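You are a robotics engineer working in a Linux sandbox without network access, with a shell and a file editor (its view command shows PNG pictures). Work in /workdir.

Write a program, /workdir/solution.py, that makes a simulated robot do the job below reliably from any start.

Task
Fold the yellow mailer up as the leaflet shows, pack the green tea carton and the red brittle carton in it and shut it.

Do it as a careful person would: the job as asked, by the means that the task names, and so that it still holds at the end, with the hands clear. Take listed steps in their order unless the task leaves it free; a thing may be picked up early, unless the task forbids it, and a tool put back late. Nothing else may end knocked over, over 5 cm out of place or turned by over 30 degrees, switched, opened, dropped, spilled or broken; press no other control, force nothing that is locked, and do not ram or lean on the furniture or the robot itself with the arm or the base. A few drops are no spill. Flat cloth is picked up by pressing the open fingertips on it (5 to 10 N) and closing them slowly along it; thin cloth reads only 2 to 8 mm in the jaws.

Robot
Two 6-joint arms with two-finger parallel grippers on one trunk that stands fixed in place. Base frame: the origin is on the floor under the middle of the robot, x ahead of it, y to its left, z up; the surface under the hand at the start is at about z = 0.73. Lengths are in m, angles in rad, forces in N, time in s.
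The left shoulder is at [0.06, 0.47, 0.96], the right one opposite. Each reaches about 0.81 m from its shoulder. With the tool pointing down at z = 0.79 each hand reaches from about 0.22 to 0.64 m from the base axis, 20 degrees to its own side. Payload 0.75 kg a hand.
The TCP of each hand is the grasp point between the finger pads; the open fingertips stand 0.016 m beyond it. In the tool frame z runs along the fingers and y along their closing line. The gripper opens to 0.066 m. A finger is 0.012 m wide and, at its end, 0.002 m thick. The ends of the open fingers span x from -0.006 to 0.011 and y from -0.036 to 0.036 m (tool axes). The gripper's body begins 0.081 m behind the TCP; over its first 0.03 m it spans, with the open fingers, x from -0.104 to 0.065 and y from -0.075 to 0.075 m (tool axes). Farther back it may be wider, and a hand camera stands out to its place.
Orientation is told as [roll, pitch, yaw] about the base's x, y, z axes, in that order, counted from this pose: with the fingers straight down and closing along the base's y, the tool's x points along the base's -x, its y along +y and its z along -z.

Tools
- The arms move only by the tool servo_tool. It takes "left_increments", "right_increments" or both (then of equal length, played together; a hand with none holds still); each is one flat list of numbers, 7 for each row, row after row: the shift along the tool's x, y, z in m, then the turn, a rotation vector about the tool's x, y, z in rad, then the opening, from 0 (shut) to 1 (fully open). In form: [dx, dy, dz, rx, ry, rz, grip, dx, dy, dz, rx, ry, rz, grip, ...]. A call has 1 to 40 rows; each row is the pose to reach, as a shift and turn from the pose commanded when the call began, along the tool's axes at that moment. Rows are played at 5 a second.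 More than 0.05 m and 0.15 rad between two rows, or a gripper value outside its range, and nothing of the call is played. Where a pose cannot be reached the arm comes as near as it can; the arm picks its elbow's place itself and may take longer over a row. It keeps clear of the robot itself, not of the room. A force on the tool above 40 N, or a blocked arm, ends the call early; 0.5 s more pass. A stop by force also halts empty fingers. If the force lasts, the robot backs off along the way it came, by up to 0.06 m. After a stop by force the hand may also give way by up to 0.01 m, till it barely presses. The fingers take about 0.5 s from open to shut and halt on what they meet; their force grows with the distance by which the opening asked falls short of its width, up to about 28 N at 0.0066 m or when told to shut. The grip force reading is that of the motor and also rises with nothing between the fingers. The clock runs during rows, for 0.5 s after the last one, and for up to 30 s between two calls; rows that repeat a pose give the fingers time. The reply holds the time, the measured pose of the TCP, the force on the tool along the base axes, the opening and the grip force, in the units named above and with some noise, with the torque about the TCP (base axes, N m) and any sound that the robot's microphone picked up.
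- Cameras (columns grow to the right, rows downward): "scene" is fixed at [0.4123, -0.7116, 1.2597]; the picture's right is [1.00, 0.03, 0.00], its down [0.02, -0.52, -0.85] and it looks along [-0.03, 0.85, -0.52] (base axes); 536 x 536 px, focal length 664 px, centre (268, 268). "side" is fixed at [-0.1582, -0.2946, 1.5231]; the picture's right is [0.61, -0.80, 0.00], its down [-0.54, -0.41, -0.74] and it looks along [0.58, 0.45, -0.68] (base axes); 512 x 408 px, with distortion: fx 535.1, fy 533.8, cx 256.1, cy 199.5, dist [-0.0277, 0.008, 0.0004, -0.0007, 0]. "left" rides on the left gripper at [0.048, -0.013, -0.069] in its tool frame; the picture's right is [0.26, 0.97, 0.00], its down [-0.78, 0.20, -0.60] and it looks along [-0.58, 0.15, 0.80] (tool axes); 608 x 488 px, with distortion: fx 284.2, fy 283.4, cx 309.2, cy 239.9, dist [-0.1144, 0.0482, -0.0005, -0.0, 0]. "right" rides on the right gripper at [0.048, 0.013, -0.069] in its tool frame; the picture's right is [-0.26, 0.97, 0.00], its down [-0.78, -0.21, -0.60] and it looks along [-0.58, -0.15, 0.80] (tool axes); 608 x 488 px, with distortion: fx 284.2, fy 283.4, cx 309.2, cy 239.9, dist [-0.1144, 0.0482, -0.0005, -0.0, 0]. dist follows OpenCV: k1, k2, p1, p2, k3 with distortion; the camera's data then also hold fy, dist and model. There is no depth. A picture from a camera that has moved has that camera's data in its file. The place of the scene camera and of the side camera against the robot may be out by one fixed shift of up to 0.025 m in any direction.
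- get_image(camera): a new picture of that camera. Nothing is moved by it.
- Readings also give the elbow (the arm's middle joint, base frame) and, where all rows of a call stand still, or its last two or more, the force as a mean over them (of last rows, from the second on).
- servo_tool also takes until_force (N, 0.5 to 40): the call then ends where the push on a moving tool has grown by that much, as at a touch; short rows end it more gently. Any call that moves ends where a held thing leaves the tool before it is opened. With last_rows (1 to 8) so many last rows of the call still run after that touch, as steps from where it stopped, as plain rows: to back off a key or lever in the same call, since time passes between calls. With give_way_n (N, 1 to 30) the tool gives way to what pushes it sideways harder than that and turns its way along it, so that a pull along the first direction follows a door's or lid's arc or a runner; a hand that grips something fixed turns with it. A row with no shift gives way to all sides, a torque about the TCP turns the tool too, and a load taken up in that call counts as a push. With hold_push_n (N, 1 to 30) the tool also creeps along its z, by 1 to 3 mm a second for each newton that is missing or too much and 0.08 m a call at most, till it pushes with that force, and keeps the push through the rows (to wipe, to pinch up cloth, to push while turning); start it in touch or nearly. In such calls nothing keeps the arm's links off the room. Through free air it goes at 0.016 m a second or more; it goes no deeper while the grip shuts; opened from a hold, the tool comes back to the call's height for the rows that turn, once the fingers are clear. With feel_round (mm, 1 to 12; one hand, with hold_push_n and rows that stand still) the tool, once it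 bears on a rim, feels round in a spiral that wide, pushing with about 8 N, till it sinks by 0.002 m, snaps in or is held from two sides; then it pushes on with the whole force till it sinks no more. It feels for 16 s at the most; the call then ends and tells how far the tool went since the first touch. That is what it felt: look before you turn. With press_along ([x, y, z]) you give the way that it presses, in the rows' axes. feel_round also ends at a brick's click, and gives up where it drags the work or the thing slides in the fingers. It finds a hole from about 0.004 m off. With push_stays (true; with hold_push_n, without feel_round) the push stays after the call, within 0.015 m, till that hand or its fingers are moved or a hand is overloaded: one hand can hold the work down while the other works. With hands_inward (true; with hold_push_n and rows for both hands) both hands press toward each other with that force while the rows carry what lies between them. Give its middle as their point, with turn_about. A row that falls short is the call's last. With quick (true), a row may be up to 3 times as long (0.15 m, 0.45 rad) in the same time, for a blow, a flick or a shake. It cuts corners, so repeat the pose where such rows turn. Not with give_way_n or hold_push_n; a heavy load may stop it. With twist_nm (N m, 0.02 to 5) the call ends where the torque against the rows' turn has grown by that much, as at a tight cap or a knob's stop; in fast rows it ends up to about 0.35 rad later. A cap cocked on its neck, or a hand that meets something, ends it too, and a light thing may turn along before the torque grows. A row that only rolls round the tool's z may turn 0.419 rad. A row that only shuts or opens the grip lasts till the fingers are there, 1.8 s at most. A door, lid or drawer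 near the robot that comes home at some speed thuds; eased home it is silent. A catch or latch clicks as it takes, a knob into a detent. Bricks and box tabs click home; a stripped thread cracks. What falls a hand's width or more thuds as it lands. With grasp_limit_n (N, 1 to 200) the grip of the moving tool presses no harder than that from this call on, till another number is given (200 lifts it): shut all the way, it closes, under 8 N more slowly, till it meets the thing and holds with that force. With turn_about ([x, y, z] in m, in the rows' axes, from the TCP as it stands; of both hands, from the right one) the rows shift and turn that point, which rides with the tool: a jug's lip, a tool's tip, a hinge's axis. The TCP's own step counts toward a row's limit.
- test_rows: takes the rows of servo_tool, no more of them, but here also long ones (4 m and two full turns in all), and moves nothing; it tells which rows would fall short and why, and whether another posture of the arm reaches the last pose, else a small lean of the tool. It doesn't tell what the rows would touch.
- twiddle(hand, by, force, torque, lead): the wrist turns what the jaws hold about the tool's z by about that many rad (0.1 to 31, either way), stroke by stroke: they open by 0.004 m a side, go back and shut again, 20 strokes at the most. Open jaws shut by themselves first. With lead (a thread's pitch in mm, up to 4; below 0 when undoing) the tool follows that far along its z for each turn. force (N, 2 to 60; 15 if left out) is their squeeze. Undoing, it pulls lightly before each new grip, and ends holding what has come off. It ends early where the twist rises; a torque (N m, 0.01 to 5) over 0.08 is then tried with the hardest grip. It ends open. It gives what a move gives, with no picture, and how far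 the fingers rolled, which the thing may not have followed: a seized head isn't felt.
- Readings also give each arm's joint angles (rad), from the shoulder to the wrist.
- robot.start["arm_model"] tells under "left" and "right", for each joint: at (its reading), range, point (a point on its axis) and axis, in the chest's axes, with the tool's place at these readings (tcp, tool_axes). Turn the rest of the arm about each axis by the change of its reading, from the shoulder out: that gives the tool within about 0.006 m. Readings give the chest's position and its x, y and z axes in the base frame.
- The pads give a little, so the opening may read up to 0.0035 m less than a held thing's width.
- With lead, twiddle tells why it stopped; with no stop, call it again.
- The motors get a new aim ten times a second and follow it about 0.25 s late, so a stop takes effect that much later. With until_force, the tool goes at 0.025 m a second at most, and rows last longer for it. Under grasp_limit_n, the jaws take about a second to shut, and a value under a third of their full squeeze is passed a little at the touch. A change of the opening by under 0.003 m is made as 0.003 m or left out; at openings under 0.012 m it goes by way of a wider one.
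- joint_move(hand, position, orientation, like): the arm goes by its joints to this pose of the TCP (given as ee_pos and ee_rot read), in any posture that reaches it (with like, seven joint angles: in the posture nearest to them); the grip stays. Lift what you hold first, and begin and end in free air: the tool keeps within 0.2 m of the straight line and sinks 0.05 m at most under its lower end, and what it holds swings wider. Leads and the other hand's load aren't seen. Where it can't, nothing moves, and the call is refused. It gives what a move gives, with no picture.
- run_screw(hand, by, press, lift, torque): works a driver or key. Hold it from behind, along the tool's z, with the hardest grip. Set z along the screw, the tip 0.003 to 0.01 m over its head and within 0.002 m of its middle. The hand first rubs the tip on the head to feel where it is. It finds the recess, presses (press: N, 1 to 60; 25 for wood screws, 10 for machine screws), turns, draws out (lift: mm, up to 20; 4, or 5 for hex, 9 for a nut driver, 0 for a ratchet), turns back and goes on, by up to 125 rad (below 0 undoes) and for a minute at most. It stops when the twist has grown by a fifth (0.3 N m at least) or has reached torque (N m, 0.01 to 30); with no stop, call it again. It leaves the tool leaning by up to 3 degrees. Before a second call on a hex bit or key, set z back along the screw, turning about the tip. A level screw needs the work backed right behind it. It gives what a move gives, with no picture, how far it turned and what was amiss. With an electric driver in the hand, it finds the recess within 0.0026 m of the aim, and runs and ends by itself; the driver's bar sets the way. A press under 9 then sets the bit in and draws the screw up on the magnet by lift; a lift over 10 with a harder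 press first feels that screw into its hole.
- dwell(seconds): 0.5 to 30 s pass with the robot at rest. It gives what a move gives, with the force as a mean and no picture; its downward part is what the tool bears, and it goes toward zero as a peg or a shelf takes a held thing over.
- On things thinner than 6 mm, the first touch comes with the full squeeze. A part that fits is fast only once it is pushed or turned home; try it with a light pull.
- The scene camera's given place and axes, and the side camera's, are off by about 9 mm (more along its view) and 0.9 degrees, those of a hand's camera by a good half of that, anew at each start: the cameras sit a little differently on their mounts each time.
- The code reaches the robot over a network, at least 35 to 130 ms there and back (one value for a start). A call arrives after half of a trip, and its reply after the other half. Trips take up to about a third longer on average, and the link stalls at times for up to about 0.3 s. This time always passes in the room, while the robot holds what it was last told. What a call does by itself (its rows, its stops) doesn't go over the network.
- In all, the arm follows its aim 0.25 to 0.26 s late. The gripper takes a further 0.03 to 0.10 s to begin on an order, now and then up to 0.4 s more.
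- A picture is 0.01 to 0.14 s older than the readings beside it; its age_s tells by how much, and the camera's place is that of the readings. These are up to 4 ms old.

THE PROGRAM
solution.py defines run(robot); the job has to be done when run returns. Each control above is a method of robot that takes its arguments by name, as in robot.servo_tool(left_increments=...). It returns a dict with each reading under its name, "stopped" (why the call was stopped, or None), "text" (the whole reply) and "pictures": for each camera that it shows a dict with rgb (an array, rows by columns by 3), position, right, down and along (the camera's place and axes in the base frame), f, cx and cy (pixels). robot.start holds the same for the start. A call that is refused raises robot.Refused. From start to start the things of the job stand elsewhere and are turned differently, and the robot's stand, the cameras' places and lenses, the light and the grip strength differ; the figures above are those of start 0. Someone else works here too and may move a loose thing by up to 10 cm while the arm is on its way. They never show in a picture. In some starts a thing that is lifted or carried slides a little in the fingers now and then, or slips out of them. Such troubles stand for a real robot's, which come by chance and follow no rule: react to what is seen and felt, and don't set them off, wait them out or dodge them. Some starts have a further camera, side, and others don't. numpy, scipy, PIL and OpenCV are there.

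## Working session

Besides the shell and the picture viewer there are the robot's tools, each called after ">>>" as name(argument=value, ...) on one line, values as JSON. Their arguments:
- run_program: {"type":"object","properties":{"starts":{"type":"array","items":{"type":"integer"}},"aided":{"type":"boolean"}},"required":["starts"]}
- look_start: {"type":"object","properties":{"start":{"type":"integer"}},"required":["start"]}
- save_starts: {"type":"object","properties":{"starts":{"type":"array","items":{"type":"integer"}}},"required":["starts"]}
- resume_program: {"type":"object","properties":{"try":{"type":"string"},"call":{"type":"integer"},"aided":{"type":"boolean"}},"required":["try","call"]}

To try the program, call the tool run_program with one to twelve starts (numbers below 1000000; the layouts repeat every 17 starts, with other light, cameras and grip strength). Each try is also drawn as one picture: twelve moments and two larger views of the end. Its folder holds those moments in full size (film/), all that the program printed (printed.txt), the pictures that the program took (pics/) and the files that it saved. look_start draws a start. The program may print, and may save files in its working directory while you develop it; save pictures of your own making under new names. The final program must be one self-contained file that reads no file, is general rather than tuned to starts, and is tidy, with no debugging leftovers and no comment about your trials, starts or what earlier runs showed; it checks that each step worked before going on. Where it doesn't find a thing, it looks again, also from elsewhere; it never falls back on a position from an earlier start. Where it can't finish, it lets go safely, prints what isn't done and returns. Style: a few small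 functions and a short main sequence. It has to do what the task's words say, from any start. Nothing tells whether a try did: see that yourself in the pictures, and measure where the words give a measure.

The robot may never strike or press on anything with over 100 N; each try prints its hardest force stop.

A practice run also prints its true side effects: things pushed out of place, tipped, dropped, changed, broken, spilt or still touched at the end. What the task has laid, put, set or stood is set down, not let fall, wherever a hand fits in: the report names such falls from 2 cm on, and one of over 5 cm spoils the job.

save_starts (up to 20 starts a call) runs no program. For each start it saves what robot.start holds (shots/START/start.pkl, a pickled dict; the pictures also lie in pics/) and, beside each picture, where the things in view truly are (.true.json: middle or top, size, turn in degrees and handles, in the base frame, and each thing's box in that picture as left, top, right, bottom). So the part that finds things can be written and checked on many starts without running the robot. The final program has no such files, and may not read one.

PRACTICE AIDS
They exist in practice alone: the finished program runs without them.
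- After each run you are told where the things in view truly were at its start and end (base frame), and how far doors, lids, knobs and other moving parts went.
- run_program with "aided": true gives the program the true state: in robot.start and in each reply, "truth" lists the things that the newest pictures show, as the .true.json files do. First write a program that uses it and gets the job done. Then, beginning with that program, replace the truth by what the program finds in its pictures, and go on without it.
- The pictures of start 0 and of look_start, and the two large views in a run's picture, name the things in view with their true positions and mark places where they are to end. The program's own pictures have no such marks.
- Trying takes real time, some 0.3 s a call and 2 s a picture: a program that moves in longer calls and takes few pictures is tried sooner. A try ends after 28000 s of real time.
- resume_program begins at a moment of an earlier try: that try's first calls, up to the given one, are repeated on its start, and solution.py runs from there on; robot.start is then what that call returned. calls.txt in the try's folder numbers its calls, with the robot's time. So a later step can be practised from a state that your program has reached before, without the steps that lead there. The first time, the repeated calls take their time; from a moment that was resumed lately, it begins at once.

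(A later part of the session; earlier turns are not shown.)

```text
truly, parts that move: yellow mailer left inner wall turns from 90 (shut) to 0 (open) degrees: 0 at the start, 0 to 108.6 on the way, 84.5 at the end; yellow mailer left back ear turns from 90 (shut) to 0 (open) degrees: 0 at the start, -4.3 to 157.6 on the way, 89.5 at the end; yellow mailer left wall top turns from 90 (shut) to 0 (open) degrees: 0 at the start, 0 to 96 on the way, 94.8 at the end; yellow mailer left lid wing turns from 90 (shut) to 0 (open) degrees: -0 at the start, -23.3 to 97.9 on the way, 89 at the end; yellow mailer left outer wall turns from 90 (shut) to 0 (open) degrees: -0 at the start, -0.4 to 90.4 on the way, 89.6 at the end; yellow mailer right wall top turns from 90 (shut) to 0 (open) degrees: 0 at the start, -0.5 to 93.3 on the way, 93.3 at the end; yellow mailer right inner wall turns from 90 (shut) to 0 (open) degrees: 0 at the start, 0 to 109.7 on the way, 86.1 at the end; yellow mailer right outer wall turns from 90 (shut) to 0 (open) degrees: -0 at the start, -0 to 90.4 on the way, 89.6 at the end

start 71: the program ran to its end; ended at 132 s after 158 calls; force stops 0; side effects: none; picture: runs/056_start71/film.png
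truly, at the start (base frame, m): yellow mailer middle [0.303, 0.122, 0.731], turned -88.0 degrees; green tea carton middle [0.513, 0.45, 0.739], turned 78.0 degrees; yellow mailer inside top [0.307, 0.122, 0.733], turned -88.0 degrees; red brittle carton middle [0.407, -0.177, 0.738], turned 84.0 degrees; yellow mailer right wall top middle [0.308, -0.04, 0.731], turned to 0.0 degrees (shut 90.0, open 0.0); yellow mailer right inner wall middle [0.309, -0.075, 0.731], turned to 0.0 degrees (shut 90.0, open 0.0); yellow mailer right outer wall middle [0.307, -0.004, 0.731], turned to -0.0 degrees (shut 90.0, open 0.0); yellow mailer right back ear middle [0.394, 0.01, 0.731], turned to 0.0 degrees (shut 90.0, open 0.0); yellow mailer left inner wall middle [0.296, 0.319, 0.731], turned to 0.0 degrees (shut 90.0, open 0.0); yellow mailer left wall top middle [0.298, 0.284, 0.731], turned to 0.0 degrees (shut 90.0, open 0.0); yellow mailer left outer wall middle [0.299, 0.248, 0.731], turned to -0.0 degrees (shut 90.0, open 0.0); yellow mailer right front ear middle [0.219, 0.005, 0.731], turned to -0.0 degrees (shut 90.0, open 0.0); yellow mailer right lid wing middle [0.483, 0.022, 0.731], turned to 0.0 degrees (shut 90.0, open 0.0); yellow mailer left back ear middle [0.387, 0.24, 0.731], turned to 0.0 degrees (shut 90.0, open 0.0); yellow mailer back wall middle [0.392, 0.125, 0.731], turned to -0.0 degrees (shut 90.0, open 0.0); yellow mailer left front ear middle [0.211, 0.234, 0.731], turned to -0.0 degrees (shut 90.0, open 0.0)
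truly, at the end (base frame, m): yellow mailer middle [0.303, 0.122, 0.731], turned -88.0 degrees; green tea carton middle [0.513, 0.45, 0.739], turned 78.0 degrees; yellow mailer inside top [0.307, 0.122, 0.733], turned -88.0 degrees; red brittle carton middle [0.407, -0.177, 0.738], turned 84.0 degrees; yellow mailer left inner wall middle [0.296, 0.319, 0.731], turned to 0.0 degrees (shut 90.0, open 0.0); yellow mailer left wall top middle [0.298, 0.284, 0.731], turned to 0.0 degrees (shut 90.0, open 0.0); yellow mailer right inner wall middle [0.309, -0.075, 0.731], turned to 0.0 degrees (shut 90.0, open 0.0); yellow mailer left outer wall middle [0.299, 0.248, 0.731], turned to -0.0 degrees (shut 90.0, open 0.0); yellow mailer left back ear middle [0.387, 0.24, 0.731], turned to 0.0 degrees (shut 90.0, open 0.0); yellow mailer right wall top middle [0.308, -0.04, 0.731], turned to 0.0 degrees (shut 90.0, open 0.0); yellow mailer right outer wall middle [0.307, -0.004, 0.731], turned to -0.0 degrees (shut 90.0, open 0.0); yellow mailer right back ear middle [0.394, 0.01, 0.731], turned to 0.0 degrees (shut 90.0, open 0.0); yellow mailer left lid wing middle [0.476, 0.234, 0.731], turned to -0.0 degrees (shut 90.0, open 0.0); yellow mailer left front ear middle [0.211, 0.234, 0.731], turned to -0.0 degrees (shut 90.0, open 0.0); banded mug middle [0.389, -0.325, 0.77], turned -174.0 degrees; yellow mailer right front ear middle [0.219, 0.005, 0.731], turned to -0.0 degrees (shut 90.0, open 0.0)
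truly, parts that move: yellow mailer right wall top turns from 90 (shut) to 0 (open) degrees: 0 at the start, 0 to 0 on the way, 0 at the end; yellow mailer right inner wall turns from 90 (shut) to 0 (open) degrees: 0 at the start, 0 to 0 on the way, 0 at the end; yellow mailer right outer wall turns from 90 (shut) to 0 (open) degrees: -0 at the start, -0 to -0 on the way, -0 at the end; yellow mailer right back ear turns from 90 (shut) to 0 (open) degrees: 0 at the start, 0 to 0 on the way, 0 at the end; yellow mailer left inner wall turns from 90 (shut) to 0 (open) degrees: 0 at the start, 0 to 0 on the way, 0 at the end; yellow mailer left wall top turns from 90 (shut) to 0 (open) degrees: 0 at the start, 0 to 0 on the way, 0 at the end; yellow mailer left outer wall turns from 90 (shut) to 0 (open) degrees: -0 at the start, -0 to -0 on the way, -0 at the end; yellow mailer right front ear turns from 90 (shut) to 0 (open) degrees: -0 at the start, -0 to -0 on the way, -0 at the end

start 72: the program ran to its end; ended at 631 s after 317 calls; force stops 0; side effects: none; picture: runs/056_start72/film.png
truly, at the start (base frame, m): yellow mailer middle [0.328, 0.171, 0.731], turned -83.0 degrees; green tea carton middle [0.412, 0.496, 0.739], turned 140.0 degrees; yellow mailer inside top [0.332, 0.171, 0.733], turned -83.0 degrees; red brittle carton middle [0.463, -0.147, 0.738], turned -22.0 degrees; yellow mailer right inner wall middle [0.35, -0.025, 0.731], turned to 0.0 degrees (shut 90.0, open 0.0); yellow mailer right wall top middle [0.346, 0.01, 0.731], turned to 0.0 degrees (shut 90.0, open 0.0); yellow mailer right outer wall middle [0.342, 0.045, 0.731], turned to -0.0 degrees (shut 90.0, open 0.0); yellow mailer right back ear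 middle [0.428, 0.066, 0.731], turned to 0.0 degrees (shut 90.0, open 0.0); yellow mailer right front ear middle [0.254, 0.046, 0.731], turned to -0.0 degrees (shut 90.0, open 0.0); yellow mailer right lid wing middle [0.515, 0.085, 0.731], turned to 0.0 degrees (shut 90.0, open 0.0); yellow mailer back wall middle [0.416, 0.181, 0.731], turned to -0.0 degrees (shut 90.0, open 0.0); yellow mailer front wall middle [0.24, 0.16, 0.731], turned to 0.0 degrees (shut 90.0, open 0.0); yellow mailer left inner wall middle [0.305, 0.366, 0.731], turned to 0.0 degrees (shut 90.0, open 0.0); yellow mailer left wall top middle [0.309, 0.331, 0.731], turned to 0.0 degrees (shut 90.0, open 0.0); yellow mailer lid middle [0.503, 0.191, 0.731], turned to -0.0 degrees (shut 90.0, open 0.0); yellow mailer left outer wall middle [0.313, 0.296, 0.731], turned to -0.0 degrees (shut 90.0, open 0.0)
truly, at the end (base frame, m): yellow mailer middle [0.36, 0.033, 0.731], turned -91.0 degrees; yellow mailer right wall top middle [0.358, -0.058, 0.796], turned to 93.0 degrees (shut 90.0, open 0.0); yellow mailer left wall top middle [0.362, 0.123, 0.796], turned to 94.0 degrees (shut 90.0, open 0.0); yellow mailer right outer wall middle [0.358, -0.061, 0.764], turned to 89.6 degrees (shut 90.0, open 0.0); yellow mailer left outer wall middle [0.362, 0.126, 0.764], turned to 89.6 degrees (shut 90.0, open 0.0); yellow mailer right lid wing middle [0.359, -0.05, 0.771], turned to 89.0 degrees (shut 90.0, open 0.0); yellow mailer left lid wing middle [0.363, 0.115, 0.771], turned to 89.0 degrees (shut 90.0, open 0.0); yellow mailer right inner wall middle [0.358, -0.054, 0.764], turned to 86.3 degrees (shut 90.0, open 0.0); yellow mailer left inner wall middle [0.362, 0.119, 0.764], turned to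 85.4 degrees (shut 90.0, open 0.0); banded mug middle [0.389, -0.324, 0.77], turned -174.0 degrees; banded cup middle [0.282, -0.324, 0.762], turned -174.0 degrees; yellow mailer lid middle [0.361, 0.033, 0.795], turned to 90.7 degrees (shut 90.0, open 0.0); yellow mailer tuck flap middle [0.306, 0.034, 0.764], turned to 88.9 degrees (shut 90.0, open 0.0); yellow mailer front wall middle [0.303, 0.034, 0.764], turned to 89.2 degrees (shut 90.0, open 0.0); yellow mailer back wall middle [0.416, 0.031, 0.764], turned to 91.2 degrees (shut 90.0, open 0.0); cup tray middle [0.34, -0.37, 0.738], turned -90.0 degrees
truly, parts that move: yellow mailer right inner wall turns from 90 (shut) to 0 (open) degrees: 0 at the start, 0 to 108.4 on the way, 86.3 at the end; yellow mailer right wall top turns from 90 (shut) to 0 (open) degrees: 0 at the start, -0.5 to 93.1 on the way, 93 at the end; yellow mailer right outer wall turns from 90 (shut) to 0 (open) degrees: -0 at the start, -0 to 90.4 on the way, 89.6 at the end; yellow mailer right back ear turns from 90 (shut) to 0 (open) degrees: 0 at the start, -9.2 to 154.4 on the way, 89.5 at the end; yellow mailer right front ear turns from 90 (shut) to 0 (open) degrees: -0 at the start, -34.1 to 149.3 on the way, 89.5 at the end; yellow mailer right lid wing turns from 90 (shut) to 0 (open) degrees: 0 at the start, -19.7 to 89 on the way, 89 at the end; yellow mailer back wall turns from 90 (shut) to 0 (open) degrees: -0 at the start, -0 to 140.7 on the way, 91.2 at the end; yellow mailer front wall turns from 90 (shut) to 0 (open) degrees: 0 at the start, 0 to 148.6 on the way, 89.2 at the end

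start 73: the program ran to its end; ended at 658 s after 347 calls; force stops 0; side effects: none; picture: runs/056_start73/film.png
truly, at the start (base frame, m): yellow mailer middle [0.274, 0.15, 0.731], turned -122.0 degrees; green tea carton middle [0.24, 0.523, 0.739], turned 169.0 degrees; yellow mailer inside top [0.278, 0.148, 0.733], turned -122.0 degrees; red brittle carton middle [0.299, -0.122, 0.738], turned 178.0 degrees; yellow mailer right back ear middle [0.287, 0.006, 0.731], turned to 0.0 degrees (shut 90.0, open 0.0); yellow mailer left front ear middle [0.261, 0.294, 0.731], turned to -0.0 degrees (shut 90.0, open 0.0); yellow mailer right outer wall middle [0.207, 0.043, 0.731], turned to -0.0 degrees (shut 90.0, open 0.0); yellow mailer right lid wing middle [0.368, -0.034, 0.731], turned to 0.0 degrees (shut 90.0, open 0.0); yellow mailer left inner wall middle [0.379, 0.317, 0.731], turned to 0.0 degrees (shut 90.0, open 0.0); yellow mailer right wall top middle [0.188, 0.013, 0.731], turned to 0.0 degrees (shut 90.0, open 0.0); yellow mailer left wall top middle [0.36, 0.287, 0.731], turned to 0.0 degrees (shut 90.0, open 0.0); yellow mailer back wall middle [0.35, 0.102, 0.731], turned to -0.0 degrees (shut 90.0, open 0.0); yellow mailer right inner wall middle [0.17, -0.017, 0.731], turned to 0.0 degrees (shut 90.0, open 0.0); yellow mailer left outer wall middle [0.341, 0.256, 0.731], turned to -0.0 degrees (shut 90.0, open 0.0); yellow mailer lid middle [0.424, 0.056, 0.731], turned to -0.0 degrees (shut 90.0, open 0.0); yellow mailer right front ear middle [0.139, 0.099, 0.731], turned to -0.0 degrees (shut 90.0, open 0.0)
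truly, at the end (base frame, m): yellow mailer right wall top middle [0.369, -0.068, 0.796], turned to 93.6 degrees (shut 90.0, open 0.0); yellow mailer left wall top middle [0.362, 0.113, 0.796], turned to 94.6 degrees (shut 90.0, open 0.0); banded mug middle [0.339, -0.274, 0.77], turned -174.0 degrees; yellow mailer right outer wall middle [0.369, -0.071, 0.764], turned to 89.6 degrees (shut 90.0, open 0.0); yellow mailer right lid wing middle [0.369, -0.06, 0.771], turned to 89.0 degrees (shut 90.0, open 0.0); yellow mailer left outer wall middle [0.362, 0.116, 0.764], turned to 89.6 degrees (shut 90.0, open 0.0); yellow mailer left lid wing middle [0.363, 0.105, 0.771], turned to 89.0 degrees (shut 90.0, open 0.0); yellow mailer right inner wall middle [0.369, -0.064, 0.764], turned to 85.7 degrees (shut 90.0, open 0.0); yellow mailer left inner wall middle [0.362, 0.109, 0.764], turned to 84.8 degrees (shut 90.0, open 0.0); brass spoon middle [0.44, -0.27, 0.744], turned -90.0 degrees; banded cup middle [0.232, -0.274, 0.762], turned -174.0 degrees; spoon rest middle [0.461, -0.271, 0.735], turned -90.0 degrees; yellow mailer lid middle [0.366, 0.023, 0.795], turned to 90.1 degrees (shut 90.0, open 0.0); brass spoon middle [0.482, -0.27, 0.744], turned -90.0 degrees; banded mug middle [0.339, -0.366, 0.77], turned 177.0 degrees; cup tray middle [0.29, -0.32, 0.738], turned -90.0 degrees
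truly, parts that move: yellow mailer right back ear turns from 90 (shut) to 0 (open) degrees: 0 at the start, -4.1 to 159.7 on the way, 89.5 at the end; yellow mailer left front ear turns from 90 (shut) to 0 (open) degrees: -0 at the start, -40.9 to 151.1 on the way, 89.5 at the end; yellow mailer right outer wall turns from 90 (shut) to 0 (open) degrees: -0 at the start, -0 to 90.4 on the way, 89.6 at the end; yellow mailer right lid wing turns from 90 (shut) to 0 (open) degrees: 0 at the start, -18.7 to 89.7 on the way, 89 at the end; yellow mailer left inner wall turns from 90 (shut) to 0 (open) degrees: 0 at the start, -0.1 to 109.9 on the way, 84.8 at the end; yellow mailer right wall top turns from 90 (shut) to 0 (open) degrees: 0 at the start, -0.5 to 93.7 on the way, 93.6 at the end; yellow mailer left wall top turns from 90 (shut) to 0 (open) degrees: 0 at the start, 0 to 96 on the way, 94.6 at the end; yellow mailer back wall turns from 90 (shut) to 0 (open) degrees: -0 at the start, -0 to 137.5 on the way, 91.2 at the end

start 74: the program ran to its end; ended at 687 s after 362 calls; force stops 0; side effects: none; picture: runs/056_start74/film.png
truly, at the start (base frame, m): yellow mailer middle [0.368, 0.155, 0.731], turned -58.0 degrees; green tea carton middle [0.313, 0.524, 0.739], turned 59.0 degrees; yellow mailer inside top [0.371, 0.157, 0.733], turned -58.0 degrees; red brittle carton middle [0.352, -0.15, 0.738], turned 157.0 degrees; yellow mailer right front ear middle [0.355, 0.011, 0.731], turned to -0.0 degrees (shut 90.0, open 0.0); yellow mailer front wall middle [0.293, 0.108, 0.731], turned to 0.0 degrees (shut 90.0, open 0.0); yellow mailer left inner wall middle [0.263, 0.322, 0.731], turned to 0.0 degrees (shut 90.0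, open 0.0); yellow mailer right outer wall middle [0.435, 0.048, 0.731], turned to -0.0 degrees (shut 90.0, open 0.0); yellow mailer left lid wing middle [0.461, 0.339, 0.731], turned to -0.0 degrees (shut 90.0, open 0.0); yellow mailer left back ear middle [0.381, 0.299, 0.731], turned to 0.0 degrees (shut 90.0, open 0.0); yellow mailer right wall top middle [0.454, 0.018, 0.731], turned to 0.0 degrees (shut 90.0, open 0.0); yellow mailer left wall top middle [0.282, 0.292, 0.731], turned to 0.0 degrees (shut 90.0, open 0.0); yellow mailer right inner wall middle [0.473, -0.012, 0.731], turned to 0.0 degrees (shut 90.0, open 0.0); yellow mailer left outer wall middle [0.301, 0.262, 0.731], turned to -0.0 degrees (shut 90.0, open 0.0); yellow mailer left front ear middle [0.232, 0.206, 0.731], turned to -0.0 degrees (shut 90.0, open 0.0); yellow mailer right back ear middle [0.503, 0.104, 0.731], turned to 0.0 degrees (shut 90.0, open 0.0)
truly, at the end (base frame, m): yellow mailer middle [0.363, 0.023, 0.731], turned -89.0 degrees; yellow mailer right wall top middle [0.365, -0.068, 0.796], turned to 93.4 degrees (shut 90.0, open 0.0); yellow mailer left wall top middle [0.362, 0.113, 0.796], turned to 94.7 degrees (shut 90.0, open 0.0); banded cup middle [0.332, -0.274, 0.762], turned -174.0 degrees; yellow mailer right outer wall middle [0.365, -0.071, 0.764], turned to 89.6 degrees (shut 90.0, open 0.0); yellow mailer left outer wall middle [0.362, 0.116, 0.764], turned to 89.6 degrees (shut 90.0, open 0.0); yellow mailer right lid wing middle [0.365, -0.06, 0.771], turned to 89.0 degrees (shut 90.0, open 0.0); yellow mailer left lid wing middle [0.363, 0.105, 0.771], turned to 89.0 degrees (shut 90.0, open 0.0); yellow mailer right inner wall middle [0.365, -0.064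, 0.764], turned to 85.9 degrees (shut 90.0, open 0.0); yellow mailer left inner wall middle [0.362, 0.109, 0.764], turned to 84.7 degrees (shut 90.0, open 0.0); banded mug middle [0.439, -0.274, 0.77], turned -174.0 degrees; cup tray middle [0.39, -0.32, 0.738], turned -90.0 degrees; yellow mailer lid middle [0.364, 0.023, 0.795], turned to 90.3 degrees (shut 90.0, open 0.0); banded cup middle [0.332, -0.366, 0.762], turned 177.0 degrees; banded mug middle [0.439, -0.366, 0.77], turned 177.0 degrees; yellow mailer tuck flap middle [0.309, 0.022, 0.765], turned to 89.4 degrees (shut 90.0, open 0.0)
truly, parts that move: yellow mailer right front ear turns from 90 (shut) to 0 (open) degrees: -0 at the start, -30.8 to 150.7 on the way, 89.5 at the end; yellow mailer front wall turns from 90 (shut) to 0 (open) degrees: 0 at the start, 0 to 147.8 on the way, 89.2 at the end; yellow mailer left inner wall turns from 90 (shut) to 0 (open) degrees: 0 at the start, 0 to 108.9 on the way, 84.7 at the end; yellow mailer right outer wall turns from 90 (shut) to 0 (open) degrees: -0 at the start, -0 to 90.4 on the way, 89.6 at the end; yellow mailer left lid wing turns from 90 (shut) to 0 (open) degrees: -0 at the start, -25.1 to 90.5 on the way, 89 at the end; yellow mailer left back ear turns from 90 (shut) to 0 (open) degrees: 0 at the start, 0 to 164.3 on the way, 89.5 at the end; yellow mailer right wall top turns from 90 (shut) to 0 (open) degrees: 0 at the start, -0.5 to 93.4 on the way, 93.4 at the end; yellow mailer left wall top turns from 90 (shut) to 0 (open) degrees: 0 at the start, 0 to 96 on the way, 94.7 at the end

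start 75: the program ran to its end; ended at 668 s after 337 calls; force stops 0; side effects: none; picture: runs/056_start75/film.png
truly, at the start (base frame, m): yellow mailer middle [0.402, 0.142, 0.731], turned -75.0 degrees; green tea carton middle [0.455, 0.462, 0.739], turned 60.0 degrees; yellow mailer inside top [0.406, 0.143, 0.733], turned -75.0 degrees; red brittle carton middle [0.383, -0.189, 0.738], turned -31.0 degrees; yellow mailer right front ear middle [0.348, 0.008, 0.731], turned to -0.0 degrees (shut 90.0, open 0.0); yellow mailer left inner wall middle [0.35, 0.332, 0.731], turned to 0.0 degrees (shut 90.0, open 0.0); yellow mailer left wall top middle [0.359, 0.298, 0.731], turned to 0.0 degrees (shut 90.0, open 0.0); yellow mailer right wall top middle [0.445, -0.014, 0.731], turned to 0.0 degrees (shut 90.0, open 0.0); yellow mailer right inner wall middle [0.455, -0.048, 0.731], turned to 0.0 degrees (shut 90.0, open 0.0); yellow mailer right outer wall middle [0.436, 0.02, 0.731], turned to -0.0 degrees (shut 90.0, open 0.0); yellow mailer left outer wall middle [0.369, 0.263, 0.731], turned to -0.0 degrees (shut 90.0, open 0.0); yellow mailer left back ear middle [0.456, 0.276, 0.731], turned to 0.0 degrees (shut 90.0, open 0.0); yellow mailer front wall middle [0.317, 0.118, 0.731], turned to 0.0 degrees (shut 90.0, open 0.0); yellow mailer left front ear middle [0.287, 0.229, 0.731], turned to -0.0 degrees (shut 90.0, open 0.0); yellow mailer left lid wing middle [0.544, 0.291, 0.731], turned to -0.0 degrees (shut 90.0, open 0.0); yellow mailer right back ear middle [0.517, 0.054, 0.731], turned to 0.0 degrees (shut 90.0, open 0.0)
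truly, at the end (base frame, m): yellow mailer middle [0.372, 0.032, 0.731], turned -91.0 degrees; yellow mailer left wall top middle [0.372, 0.122, 0.796], turned to 94.4 degrees (shut 90.0, open 0.0); yellow mailer right wall top middle [0.371, -0.058, 0.796], turned to 94.0 degrees (shut 90.0, open 0.0); yellow mailer left outer wall middle [0.372, 0.125, 0.764], turned to 89.6 degrees (shut 90.0, open 0.0); yellow mailer right outer wall middle [0.371, -0.062, 0.764], turned to 89.6 degrees (shut 90.0, open 0.0); yellow mailer left lid wing middle [0.373, 0.114, 0.77], turned to 89.1 degrees (shut 90.0, open 0.0); yellow mailer right lid wing middle [0.372, -0.051, 0.77], turned to 89.0 degrees (shut 90.0, open 0.0); yellow mailer left inner wall middle [0.372, 0.118, 0.764], turned to 84.9 degrees (shut 90.0, open 0.0); yellow mailer right inner wall middle [0.371, -0.055, 0.764], turned to 85.3 degrees (shut 90.0, open 0.0); banded cup middle [0.382, -0.324, 0.762], turned -174.0 degrees; yellow mailer lid middle [0.372, 0.032, 0.794], turned to 91.1 degrees (shut 90.0, open 0.0); banded mug middle [0.489, -0.325, 0.77], turned -174.0 degrees; yellow mailer tuck flap middle [0.318, 0.032, 0.763], turned to 88.5 degrees (shut 90.0, open 0.0); yellow mailer front wall middle [0.315, 0.032, 0.764], turned to 89.2 degrees (shut 90.0, open 0.0); yellow mailer back wall middle [0.427, 0.031, 0.764], turned to 91.2 degrees (shut 90.0, open 0.0); cup tray middle [0.44, -0.37, 0.738], turned -90.0 degrees
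truly, parts that move: yellow mailer right front ear turns from 90 (shut) to 0 (open) degrees: -0 at the start, -38.9 to 148.7 on the way, 89.5 at the end; yellow mailer left inner wall turns from 90 (shut) to 0 (open) degrees: 0 at the start, 0 to 110.1 on the way, 84.9 at the end; yellow mailer left wall top turns from 90 (shut) to 0 (open) degrees: 0 at the start, 0 to 96 on the way, 94.4 at the end; yellow mailer right wall top turns from 90 (shut) to 0 (open) degrees: 0 at the start, -0.5 to 94.1 on the way, 94 at the end; yellow mailer right inner wall turns from 90 (shut) to 0 (open) degrees: 0 at the start, 0 to 107.5 on the way, 85.3 at the end; yellow mailer right outer wall turns from 90 (shut) to 0 (open) degrees: -0 at the start, -0 to 90.4 on the way, 89.6 at the end; yellow mailer left outer wall turns from 90 (shut) to 0 (open) degrees: -0 at the start, -0.5 to 90.4 on the way, 89.6 at the end; yellow mailer left back ear turns from 90 (shut) to 0 (open) degrees: 0 at the start, -4.4 to 155.3 on the way, 89.5 at the end

start 77: the program ran to its end; ended at 657 s after 341 calls; force stops 0; side effects: none; picture: runs/056_start77/film.png
truly, at the start (base frame, m): yellow mailer middle [0.336, 0.109, 0.731], turned -79.0 degrees; green tea carton middle [0.443, 0.508, 0.739], turned 117.0 degrees; yellow mailer inside top [0.34, 0.11, 0.733], turned -79.0 degrees; red brittle carton middle [0.402, -0.185, 0.738], turned 43.0 degrees; yellow mailer right outer wall middle [0.361, -0.014, 0.731], turned to -0.0 degrees (shut 90.0, open 0.0); yellow mailer right wall top middle [0.367, -0.05, 0.731], turned to 0.0 degrees (shut 90.0, open 0.0); yellow mailer right inner wall middle [0.374, -0.084, 0.731], turned to 0.0 degrees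 (shut 90.0, open 0.0); yellow mailer right front ear middle [0.272, -0.02, 0.731], turned to -0.0 degrees (shut 90.0, open 0.0); yellow mailer right back ear middle [0.444, 0.013, 0.731], turned to 0.0 degrees (shut 90.0, open 0.0); yellow mailer front wall middle [0.249, 0.092, 0.731], turned to 0.0 degrees (shut 90.0, open 0.0); yellow mailer back wall middle [0.424, 0.126, 0.731], turned to -0.0 degrees (shut 90.0, open 0.0); yellow mailer right lid wing middle [0.53, 0.039, 0.731], turned to 0.0 degrees (shut 90.0, open 0.0); yellow mailer lid middle [0.51, 0.143, 0.731], turned to -0.0 degrees (shut 90.0, open 0.0); yellow mailer left front ear middle [0.229, 0.206, 0.731], turned to -0.0 degrees (shut 90.0, open 0.0); yellow mailer left outer wall middle [0.312, 0.233, 0.731], turned to -0.0 degrees (shut 90.0, open 0.0); yellow mailer left inner wall middle [0.299, 0.303, 0.731], turned to 0.0 degrees (shut 90.0, open 0.0)
truly, at the end (base frame, m): yellow mailer right wall top middle [0.364, -0.06, 0.796], turned to 93.6 degrees (shut 90.0, open 0.0); yellow mailer left wall top middle [0.36, 0.12, 0.796], turned to 94.6 degrees (shut 90.0, open 0.0); yellow mailer right outer wall middle [0.364, -0.064, 0.764], turned to 89.6 degrees (shut 90.0, open 0.0); yellow mailer right lid wing middle [0.365, -0.052, 0.771], turned to 89.0 degrees (shut 90.0, open 0.0); yellow mailer left outer wall middle [0.359, 0.123, 0.764], turned to 89.6 degrees (shut 90.0, open 0.0); yellow mailer right inner wall middle [0.364, -0.056, 0.764], turned to 85.8 degrees (shut 90.0, open 0.0); yellow mailer left lid wing middle [0.36, 0.112, 0.771], turned to 89.0 degrees (shut 90.0, open 0.0); yellow mailer left inner wall middle [0.36, 0.116, 0.764], turned to 84.8 degrees (shut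 90.0, open 0.0); banded mug middle [0.389, -0.325, 0.77], turned -174.0 degrees; banded cup middle [0.282, -0.324, 0.762], turned -174.0 degrees; yellow mailer lid middle [0.362, 0.03, 0.795], turned to 90.0 degrees (shut 90.0, open 0.0); yellow mailer tuck flap middle [0.308, 0.028, 0.765], turned to 89.6 degrees (shut 90.0, open 0.0); yellow mailer front wall middle [0.305, 0.028, 0.764], turned to 89.2 degrees (shut 90.0, open 0.0); yellow mailer back wall middle [0.418, 0.031, 0.764], turned to 91.2 degrees (shut 90.0, open 0.0); brass spoon middle [0.49, -0.32, 0.744], turned -90.0 degrees; cup tray middle [0.34, -0.37, 0.738], turned -90.0 degrees
truly, parts that move: yellow mailer right outer wall turns from 90 (shut) to 0 (open) degrees: -0 at the start, -0 to 90.4 on the way, 89.6 at the end; yellow mailer right wall top turns from 90 (shut) to 0 (open) degrees: 0 at the start, -0.5 to 93.6 on the way, 93.6 at the end; yellow mailer right inner wall turns from 90 (shut) to 0 (open) degrees: 0 at the start, 0 to 109.8 on the way, 85.8 at the end; yellow mailer right front ear turns from 90 (shut) to 0 (open) degrees: -0 at the start, -32.8 to 147.8 on the way, 89.5 at the end; yellow mailer right back ear turns from 90 (shut) to 0 (open) degrees: 0 at the start, -7.1 to 157.2 on the way, 89.5 at the end; yellow mailer front wall turns from 90 (shut) to 0 (open) degrees: 0 at the start, 0 to 148.3 on the way, 89.2 at the end; yellow mailer back wall turns from 90 (shut) to 0 (open) degrees: -0 at the start, -0 to 139.6 on the way, 91.2 at the end; yellow mailer right lid wing turns from 90 (shut) to 0 (open) degrees: 0 at the start, -19.2 to 90.3 on the way, 89 at the end

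start 80: the program ran to its end; ended at 683 s after 351 calls; force stops 0; side effects: none; picture: runs/056_start80/film.png
truly, at the start (base frame, m): yellow mailer middle [0.421, 0.152, 0.731], turned -57.0 degrees; green tea carton middle [0.372, 0.458, 0.739], turned -3.0 degrees; yellow mailer inside top [0.425, 0.154, 0.733], turned -57.0 degrees; red brittle carton middle [0.379, -0.187, 0.738], turned 64.0 degrees; yellow mailer right front ear middle [0.41, 0.008, 0.731], turned to -0.0 degrees (shut 90.0, open 0.0); yellow mailer front wall middle [0.347, 0.104, 0.731], turned to 0.0 degrees (shut 90.0, open 0.0); yellow mailer right outer wall middle [0.49, 0.046, 0.731], turned to -0.0 degrees (shut 90.0, open 0.0); yellow mailer right wall top middle [0.509, 0.016, 0.731], turned to 0.0 degrees (shut 90.0, open 0.0); yellow mailer right inner wall middle [0.528, -0.013, 0.731], turned to 0.0 degrees (shut 90.0, open 0.0); yellow mailer left back ear middle [0.433, 0.296, 0.731], turned to 0.0 degrees (shut 90.0, open 0.0); yellow mailer left inner wall middle [0.314, 0.318, 0.731], turned to 0.0 degrees (shut 90.0, open 0.0); yellow mailer left wall top middle [0.333, 0.288, 0.731], turned to 0.0 degrees (shut 90.0, open 0.0); yellow mailer left lid wing middle [0.512, 0.337, 0.731], turned to -0.0 degrees (shut 90.0, open 0.0); yellow mailer left outer wall middle [0.353, 0.258, 0.731], turned to -0.0 degrees (shut 90.0, open 0.0); yellow mailer left front ear middle [0.285, 0.201, 0.731], turned to -0.0 degrees (shut 90.0, open 0.0); yellow mailer right back ear middle [0.557, 0.103, 0.731], turned to 0.0 degrees (shut 90.0, open 0.0)
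truly, at the end (base frame, m): yellow mailer right wall top middle [0.354, -0.066, 0.796], turned to 93.6 degrees (shut 90.0, open 0.0); yellow mailer left wall top middle [0.364, 0.114, 0.796], turned to 94.6 degrees (shut 90.0, open 0.0); yellow mailer right outer wall middle [0.354, -0.07, 0.764], turned to 89.6 degrees (shut 90.0, open 0.0); yellow mailer left outer wall middle [0.364, 0.117, 0.764], turned to 89.6 degrees (shut 90.0, open 0.0); yellow mailer right lid wing middle [0.356, -0.059, 0.77], turned to 89.1 degrees (shut 90.0, open 0.0); yellow mailer left lid wing middle [0.365, 0.106, 0.77], turned to 89.1 degrees (shut 90.0, open 0.0); yellow mailer right inner wall middle [0.354, -0.063, 0.764], turned to 85.8 degrees (shut 90.0, open 0.0); yellow mailer left inner wall middle [0.364, 0.11, 0.764], turned to 84.7 degrees (shut 90.0, open 0.0); banded cup middle [0.382, -0.324, 0.762], turned -174.0 degrees; yellow mailer lid middle [0.359, 0.024, 0.794], turned to 91.2 degrees (shut 90.0, open 0.0); yellow mailer tuck flap middle [0.305, 0.027, 0.763], turned to 88.4 degrees (shut 90.0, open 0.0); yellow mailer front wall middle [0.302, 0.027, 0.764], turned to 89.2 degrees (shut 90.0, open 0.0); yellow mailer back wall middle [0.415, 0.021, 0.764], turned to 91.2 degrees (shut 90.0, open 0.0); banded mug middle [0.489, -0.325, 0.77], turned -174.0 degrees; cup tray middle [0.44, -0.37, 0.738], turned -90.0 degrees; banded cup middle [0.382, -0.417, 0.762], turned 177.0 degrees
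truly, parts that move: yellow mailer right front ear turns from 90 (shut) to 0 (open) degrees: -0 at the start, -34.3 to 149.4 on the way, 89.5 at the end; yellow mailer front wall turns from 90 (shut) to 0 (open) degrees: 0 at the start, 0 to 148.6 on the way, 89.2 at the end; yellow mailer right outer wall turns from 90 (shut) to 0 (open) degrees: -0 at the start, -0 to 90.4 on the way, 89.6 at the end; yellow mailer right wall top turns from 90 (shut) to 0 (open) degrees: 0 at the start, -0.4 to 93.6 on the way, 93.6 at the end; yellow mailer right inner wall turns from 90 (shut) to 0 (open) degrees: 0 at the start, 0 to 107.6 on the way, 85.8 at the end; yellow mailer left back ear turns from 90 (shut) to 0 (open) degrees: 0 at the start, -6.7 to 156.9 on the way, 89.5 at the end; yellow mailer left inner wall turns from 90 (shut) to 0 (open) degrees: 0 at the start, -0.1 to 109.8 on the way, 84.7 at the end; yellow mailer left wall top turns from 90 (shut) to 0 (open) degrees: 0 at the start, 0 to 95.9 on the way, 94.6 at the end

start 81: the program ran to its end; ended at 699 s after 349 calls; force stops 0; side effects: none; picture: runs/056_start81/film.png
truly, at the start (base frame, m): yellow mailer middle [0.381, 0.135, 0.731], turned -80.0 degrees; green tea carton middle [0.434, 0.422, 0.739], turned 180.0 degrees; yellow mailer inside top [0.385, 0.135, 0.733], turned -80.0 degrees; red brittle carton middle [0.319, -0.181, 0.738], turned -143.0 degrees; yellow mailer left inner wall middle [0.346, 0.329, 0.731], turned to 0.0 degrees (shut 90.0, open 0.0); yellow mailer right inner wall middle [0.416, -0.059, 0.731], turned to 0.0 degrees (shut 90.0, open 0.0); yellow mailer right wall top middle [0.41, -0.025, 0.731], turned to 0.0 degrees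 (shut 90.0, open 0.0); yellow mailer left wall top middle [0.352, 0.294, 0.731], turned to 0.0 degrees (shut 90.0, open 0.0); yellow mailer right front ear middle [0.315, 0.006, 0.731], turned to -0.0 degrees (shut 90.0, open 0.0); yellow mailer right outer wall middle [0.403, 0.011, 0.731], turned to -0.0 degrees (shut 90.0, open 0.0); yellow mailer left outer wall middle [0.359, 0.259, 0.731], turned to -0.0 degrees (shut 90.0, open 0.0); yellow mailer left back ear middle [0.447, 0.263, 0.731], turned to 0.0 degrees (shut 90.0, open 0.0); yellow mailer right back ear middle [0.488, 0.037, 0.731], turned to 0.0 degrees (shut 90.0, open 0.0); yellow mailer left front ear middle [0.274, 0.232, 0.731], turned to -0.0 degrees (shut 90.0, open 0.0); yellow mailer left lid wing middle [0.536, 0.27, 0.731], turned to -0.0 degrees (shut 90.0, open 0.0); yellow mailer front wall middle [0.294, 0.119, 0.731], turned to 0.0 degrees (shut 90.0, open 0.0)
truly, at the end (base frame, m): yellow mailer middle [0.373, 0.029, 0.731], turned -86.0 degrees; yellow mailer right wall top middle [0.378, -0.061, 0.796], turned to 93.4 degrees (shut 90.0, open 0.0); yellow mailer left wall top middle [0.367, 0.119, 0.796], turned to 94.4 degrees (shut 90.0, open 0.0); yellow mailer right outer wall middle [0.379, -0.064, 0.764], turned to 89.6 degrees (shut 90.0, open 0.0); yellow mailer right lid wing middle [0.379, -0.053, 0.771], turned to 89.0 degrees (shut 90.0, open 0.0); yellow mailer left outer wall middle [0.367, 0.122, 0.764], turned to 89.6 degrees (shut 90.0, open 0.0); yellow mailer left lid wing middle [0.368, 0.111, 0.771], turned to 89.0 degrees (shut 90.0, open 0.0); yellow mailer right inner wall middle [0.378, -0.057, 0.764], turned to 85.9 degrees (shut 90.0, open 0.0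); yellow mailer left inner wall middle [0.367, 0.115, 0.764], turned to 85.0 degrees (shut 90.0, open 0.0); banded mug middle [0.389, -0.324, 0.77], turned -174.0 degrees; yellow mailer lid middle [0.373, 0.029, 0.795], turned to 90.4 degrees (shut 90.0, open 0.0); banded cup middle [0.282, -0.324, 0.762], turned -174.0 degrees; yellow mailer tuck flap middle [0.319, 0.026, 0.764], turned to 89.2 degrees (shut 90.0, open 0.0); yellow mailer front wall middle [0.316, 0.025, 0.764], turned to 89.2 degrees (shut 90.0, open 0.0); yellow mailer back wall middle [0.428, 0.032, 0.764], turned to 91.2 degrees (shut 90.0, open 0.0); brass spoon middle [0.49, -0.32, 0.744], turned -90.0 degrees
truly, parts that move: yellow mailer left inner wall turns from 90 (shut) to 0 (open) degrees: 0 at the start, 0 to 108 on the way, 85 at the end; yellow mailer right inner wall turns from 90 (shut) to 0 (open) degrees: 0 at the start, 0 to 110.7 on the way, 85.9 at the end; yellow mailer right wall top turns from 90 (shut) to 0 (open) degrees: 0 at the start, -0.5 to 93.5 on the way, 93.4 at the end; yellow mailer left wall top turns from 90 (shut) to 0 (open) degrees: 0 at the start, 0 to 96 on the way, 94.4 at the end; yellow mailer right front ear turns from 90 (shut) to 0 (open) degrees: -0 at the start, -31 to 147.2 on the way, 89.5 at the end; yellow mailer right outer wall turns from 90 (shut) to 0 (open) degrees: -0 at the start, -0 to 90.4 on the way, 89.6 at the end; yellow mailer left outer wall turns from 90 (shut) to 0 (open) degrees: -0 at the start, -0 to 90.5 on the way, 89.6 at the end; yellow mailer left back ear turns from 90 (shut) to 0 (open) degrees: 0 at the start, -7.5 to 160.4 on the way, 89.5 at the end

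start 83: the program ran to its end; ended at 640 s after 406 calls; force stops 0; side effects: none; picture: runs/056_start83/film.png
truly, at the start (base frame, m): yellow mailer middle [0.307, 0.098, 0.731], turned -73.0 degrees; green tea carton middle [0.341, 0.451, 0.739], turned 115.0 degrees; yellow mailer inside top [0.311, 0.1, 0.733], turned -73.0 degrees; red brittle carton middle [0.55, -0.12, 0.738], turned 117.0 degrees; green tea mat middle [0.377, -0.715, 0.732], turned -90.0 degrees; yellow mailer left lid wing middle [0.445, 0.252, 0.731], turned to -0.0 degrees (shut 90.0, open 0.0); banded mug middle [0.389, -0.416, 0.77], turned 177.0 degrees; yellow mailer left back ear middle [0.357, 0.234, 0.731], turned to 0.0 degrees (shut 90.0, open 0.0); small mesh pot middle [0.515, -0.435, 0.774], turned 180.0 degrees; banded cup middle [0.282, -0.417, 0.762], turned 177.0 degrees; yellow mailer lid middle [0.476, 0.151, 0.731], turned to -0.0 degrees (shut 90.0, open 0.0); yellow mailer tuck flap middle [0.556, 0.175, 0.731], turned to -0.0 degrees (shut 90.0, open 0.0); tea setting leaflet middle [0.673, -0.695, 0.863], turned -90.0 degrees; yellow mailer left inner wall middle [0.249, 0.287, 0.731], turned to 0.0 degrees (shut 90.0, open 0.0); yellow mailer left wall top middle [0.259, 0.253, 0.731], turned to 0.0 degrees (shut 90.0, open 0.0); yellow mailer left outer wall middle [0.27, 0.219, 0.731], turned to -0.0 degrees (shut 90.0, open 0.0)
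truly, at the end (base frame, m): yellow mailer middle [0.352, 0.063, 0.731], turned -90.0 degrees; green tea carton middle [0.376, 0.503, 0.739], turned -1.0 degrees; yellow mailer inside top [0.356, 0.063, 0.733], turned -90.0 degrees; red brittle carton middle [0.331, -0.114, 0.738], turned -89.0 degrees; yellow mailer right lid wing middle [0.41, -0.043, 0.852], turned to 0.0 degrees (shut 90.0, open 0.0); yellow mailer right wall top middle [0.352, -0.027, 0.797], turned to 89.6 degrees (shut 90.0, open 0.0); yellow mailer tuck flap middle [0.412, 0.063, 0.935], turned to 0.0 degrees (shut 90.0, open 0.0); yellow mailer left lid wing middle [0.409, 0.169, 0.852], turned to 1.7 degrees (shut 90.0, open 0.0); yellow mailer right outer wall middle [0.352, -0.031, 0.764], turned to 89.6 degrees (shut 90.0, open 0.0); yellow mailer lid middle [0.41, 0.063, 0.851], turned to -0.5 degrees (shut 90.0, open 0.0); yellow mailer left wall top middle [0.352, 0.153, 0.797], turned to 88.3 degrees (shut 90.0, open 0.0); yellow mailer left outer wall middle [0.352, 0.156, 0.764], turned to 89.6 degrees (shut 90.0, open 0.0); yellow mailer left front ear middle [0.321, 0.153, 0.762], turned to 89.5 degrees (shut 90.0, open 0.0); yellow mailer left inner wall middle [0.352, 0.149, 0.765], turned to 91.1 degrees (shut 90.0, open 0.0); yellow mailer left back ear middle [0.384, 0.153, 0.763], turned to 89.7 degrees (shut 90.0, open 0.0); yellow mailer front wall middle [0.296, 0.063, 0.764], turned to 90.6 degrees (shut 90.0, open 0.0)
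truly, parts that move: yellow mailer left lid wing turns from 90 (shut) to 0 (open) degrees: -0 at the start, -24 to 40.3 on the way, 1.7 at the end; yellow mailer left back ear turns from 90 (shut) to 0 (open) degrees: 0 at the start, -2.8 to 163.9 on the way, 89.7 at the end; yellow mailer lid turns from 90 (shut) to 0 (open) degrees: -0 at the start, -3.1 to 0.7 on the way, -0.5 at the end; yellow mailer tuck flap turns from 90 (shut) to 0 (open) degrees: -0 at the start, -0 to -0 on the way, 0 at the end; yellow mailer left inner wall turns from 90 (shut) to 0 (open) degrees: 0 at the start, 0 to 110.7 on the way, 91.1 at the end; yellow mailer left wall top turns from 90 (shut) to 0 (open) degrees: 0 at the start, 0 to 88.4 on the way, 88.3 at the end; yellow mailer left outer wall turns from 90 (shut) to 0 (open) degrees: -0 at the start, -0.6 to 90.5 on the way, 89.6 at the end; yellow mailer right outer wall turns from 90 (shut) to 0 (open) degrees: -0 at the start, -0 to 90.4 on the way, 89.6 at the end
```

```bash
cd /workdir && ./ov 056 && ls runs | tail -15
```

```text
== 68: [6] a pose is out of reach. [9] the green tea carton is not under the hand. [9] the green tea carton is not in the fingers. DONE
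== 69: [2] the left hand cannot reach [0.529 0.331 0.777]. [2] the green tea carton is not in the fingers. DONE
== 70: DONE
== 71: [1] the red brittle carton is not under the hand. [1] the red brittle carton is not under the hand. [1] the red brittle carton is not under the hand. [1] the red brittle carton is not under the hand. [1] the red brittle carton is not under the hand. NOT DONE put the red carton aside
== 72: (6:lt) (12:lt) DONE
== 73: (6:lt) (12:lt) DONE
== 74: [8] the red brittle carton is not in the fingers. (12:lt) DONE
== 75: (6:lt) DONE
== 77: (6:lt) DONE
== 80: DONE
== 81: (6:lt) DONE
== 83: (6:lt) (9:lt) [9] stopped in row 7 (left hand): the held thing left the tool;  (9:lt) [9] the green tea carton is not under the hand. [9] the green tea carton is not under the hand. [9] the green tea carton is not under the hand. [9] the green tea carton is not under the hand. NOT DONE pack the green carton
054_start66
054_start67
055_start52
056_start68
056_start69
056_start70
056_start71
056_start72
056_start73
056_start74
056_start75
056_start77
056_start80
056_start81
056_start83
```

```bash
cd /workdir && cat runs/056_start71/log.txt | cut -c1-260 | head -120; wc -l p/*.py
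```

```text
## 0 find the mailer
     anchored left 0,0,0,0,0,0
     anchored right 0,1,-1,3,-3,0
     misfit [0. 0.]
     misfit [0.5 0.7 0.4 1. ]
     misfit [0.7 0.7 0.8 1.5 0.3 0.6]
     misfit [0.6 0.9 0.9 1.7 0.4 0.7 0.4 0.6]
     misfit [0.5 1.  1.  1.8 0.4 0.7 0.6 0.9 0.5 0.9]
     misfit [0.5 1.1 1.  1.7 0.4 0.7 0.6 1.  0.5 1.  0.5 0.8]
STATE s1 at call 26
## 1 put the red carton aside
Trouble: the red brittle carton is not under the hand.
34 t32 TROUBLE  | 303,122 2 | 
46   SEE 250 0.81 305,122,1 moved 0,0,0 vs 2,0,-1 
51   SEE 283 0.83 305,122,1 moved -1,0,0 vs 2,0,-1 
Trouble: the red brittle carton is not under the hand.
63 t55 TROUBLE  | 303,122 2 | 
75   SEE 251 0.81 305,122,1 moved 0,0,0 vs 2,0,-1 
80   SEE 282 0.83 305,122,1 moved 0,0,0 vs 2,0,-1 
Trouble: the red brittle carton is not under the hand.
92 t76 TROUBLE  | 303,122 2 | 
104   SEE 254 0.81 305,122,1 moved 0,0,0 vs 2,0,-1 
109   SEE 281 0.83 305,122,1 moved 0,0,0 vs 2,0,-1 
Trouble: the red brittle carton is not under the hand.
121 t98 TROUBLE  | 303,122 2 | 
133   SEE 250 0.81 305,122,1 moved 0,0,0 vs 2,0,-1 
138   SEE 282 0.83 305,122,1 moved 0,0,0 vs 2,0,-1 
Trouble: the red brittle carton is not under the hand.
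150 t119 TROUBLE  | 303,122 2 | 
NOT DONE put the red carton aside
   132 p/a_geom.py
   156 p/b_arm.py
   279 p/c_see.py
   172 p/d_cell.py
   111 p/dev.py
   118 p/e_moves.py
   265 p/f_fold.py
   156 p/g_pack.py
   164 p/h_shut.py
    73 p/m_main.py
    24 p/x1.py
    22 p/x10.py
    21 p/x11.py
    35 p/x12.py
    52 p/x13.py
     7 p/x14.py
    28 p/x15.py
    17 p/x16.py
    29 p/x17.py
    26 p/x18.py
     2 p/x19.py
    17 p/x2.py
    13 p/x20.py
    12 p/x21.py
    22 p/x22.py
    19 p/x23.py
    20 p/x24.py
    22 p/x3.py
    31 p/x4.py
    20 p/x5.py
    36 p/x6.py
    32 p/x7.py
     7 p/x8.py
     9 p/x9.py
  2149 total
```

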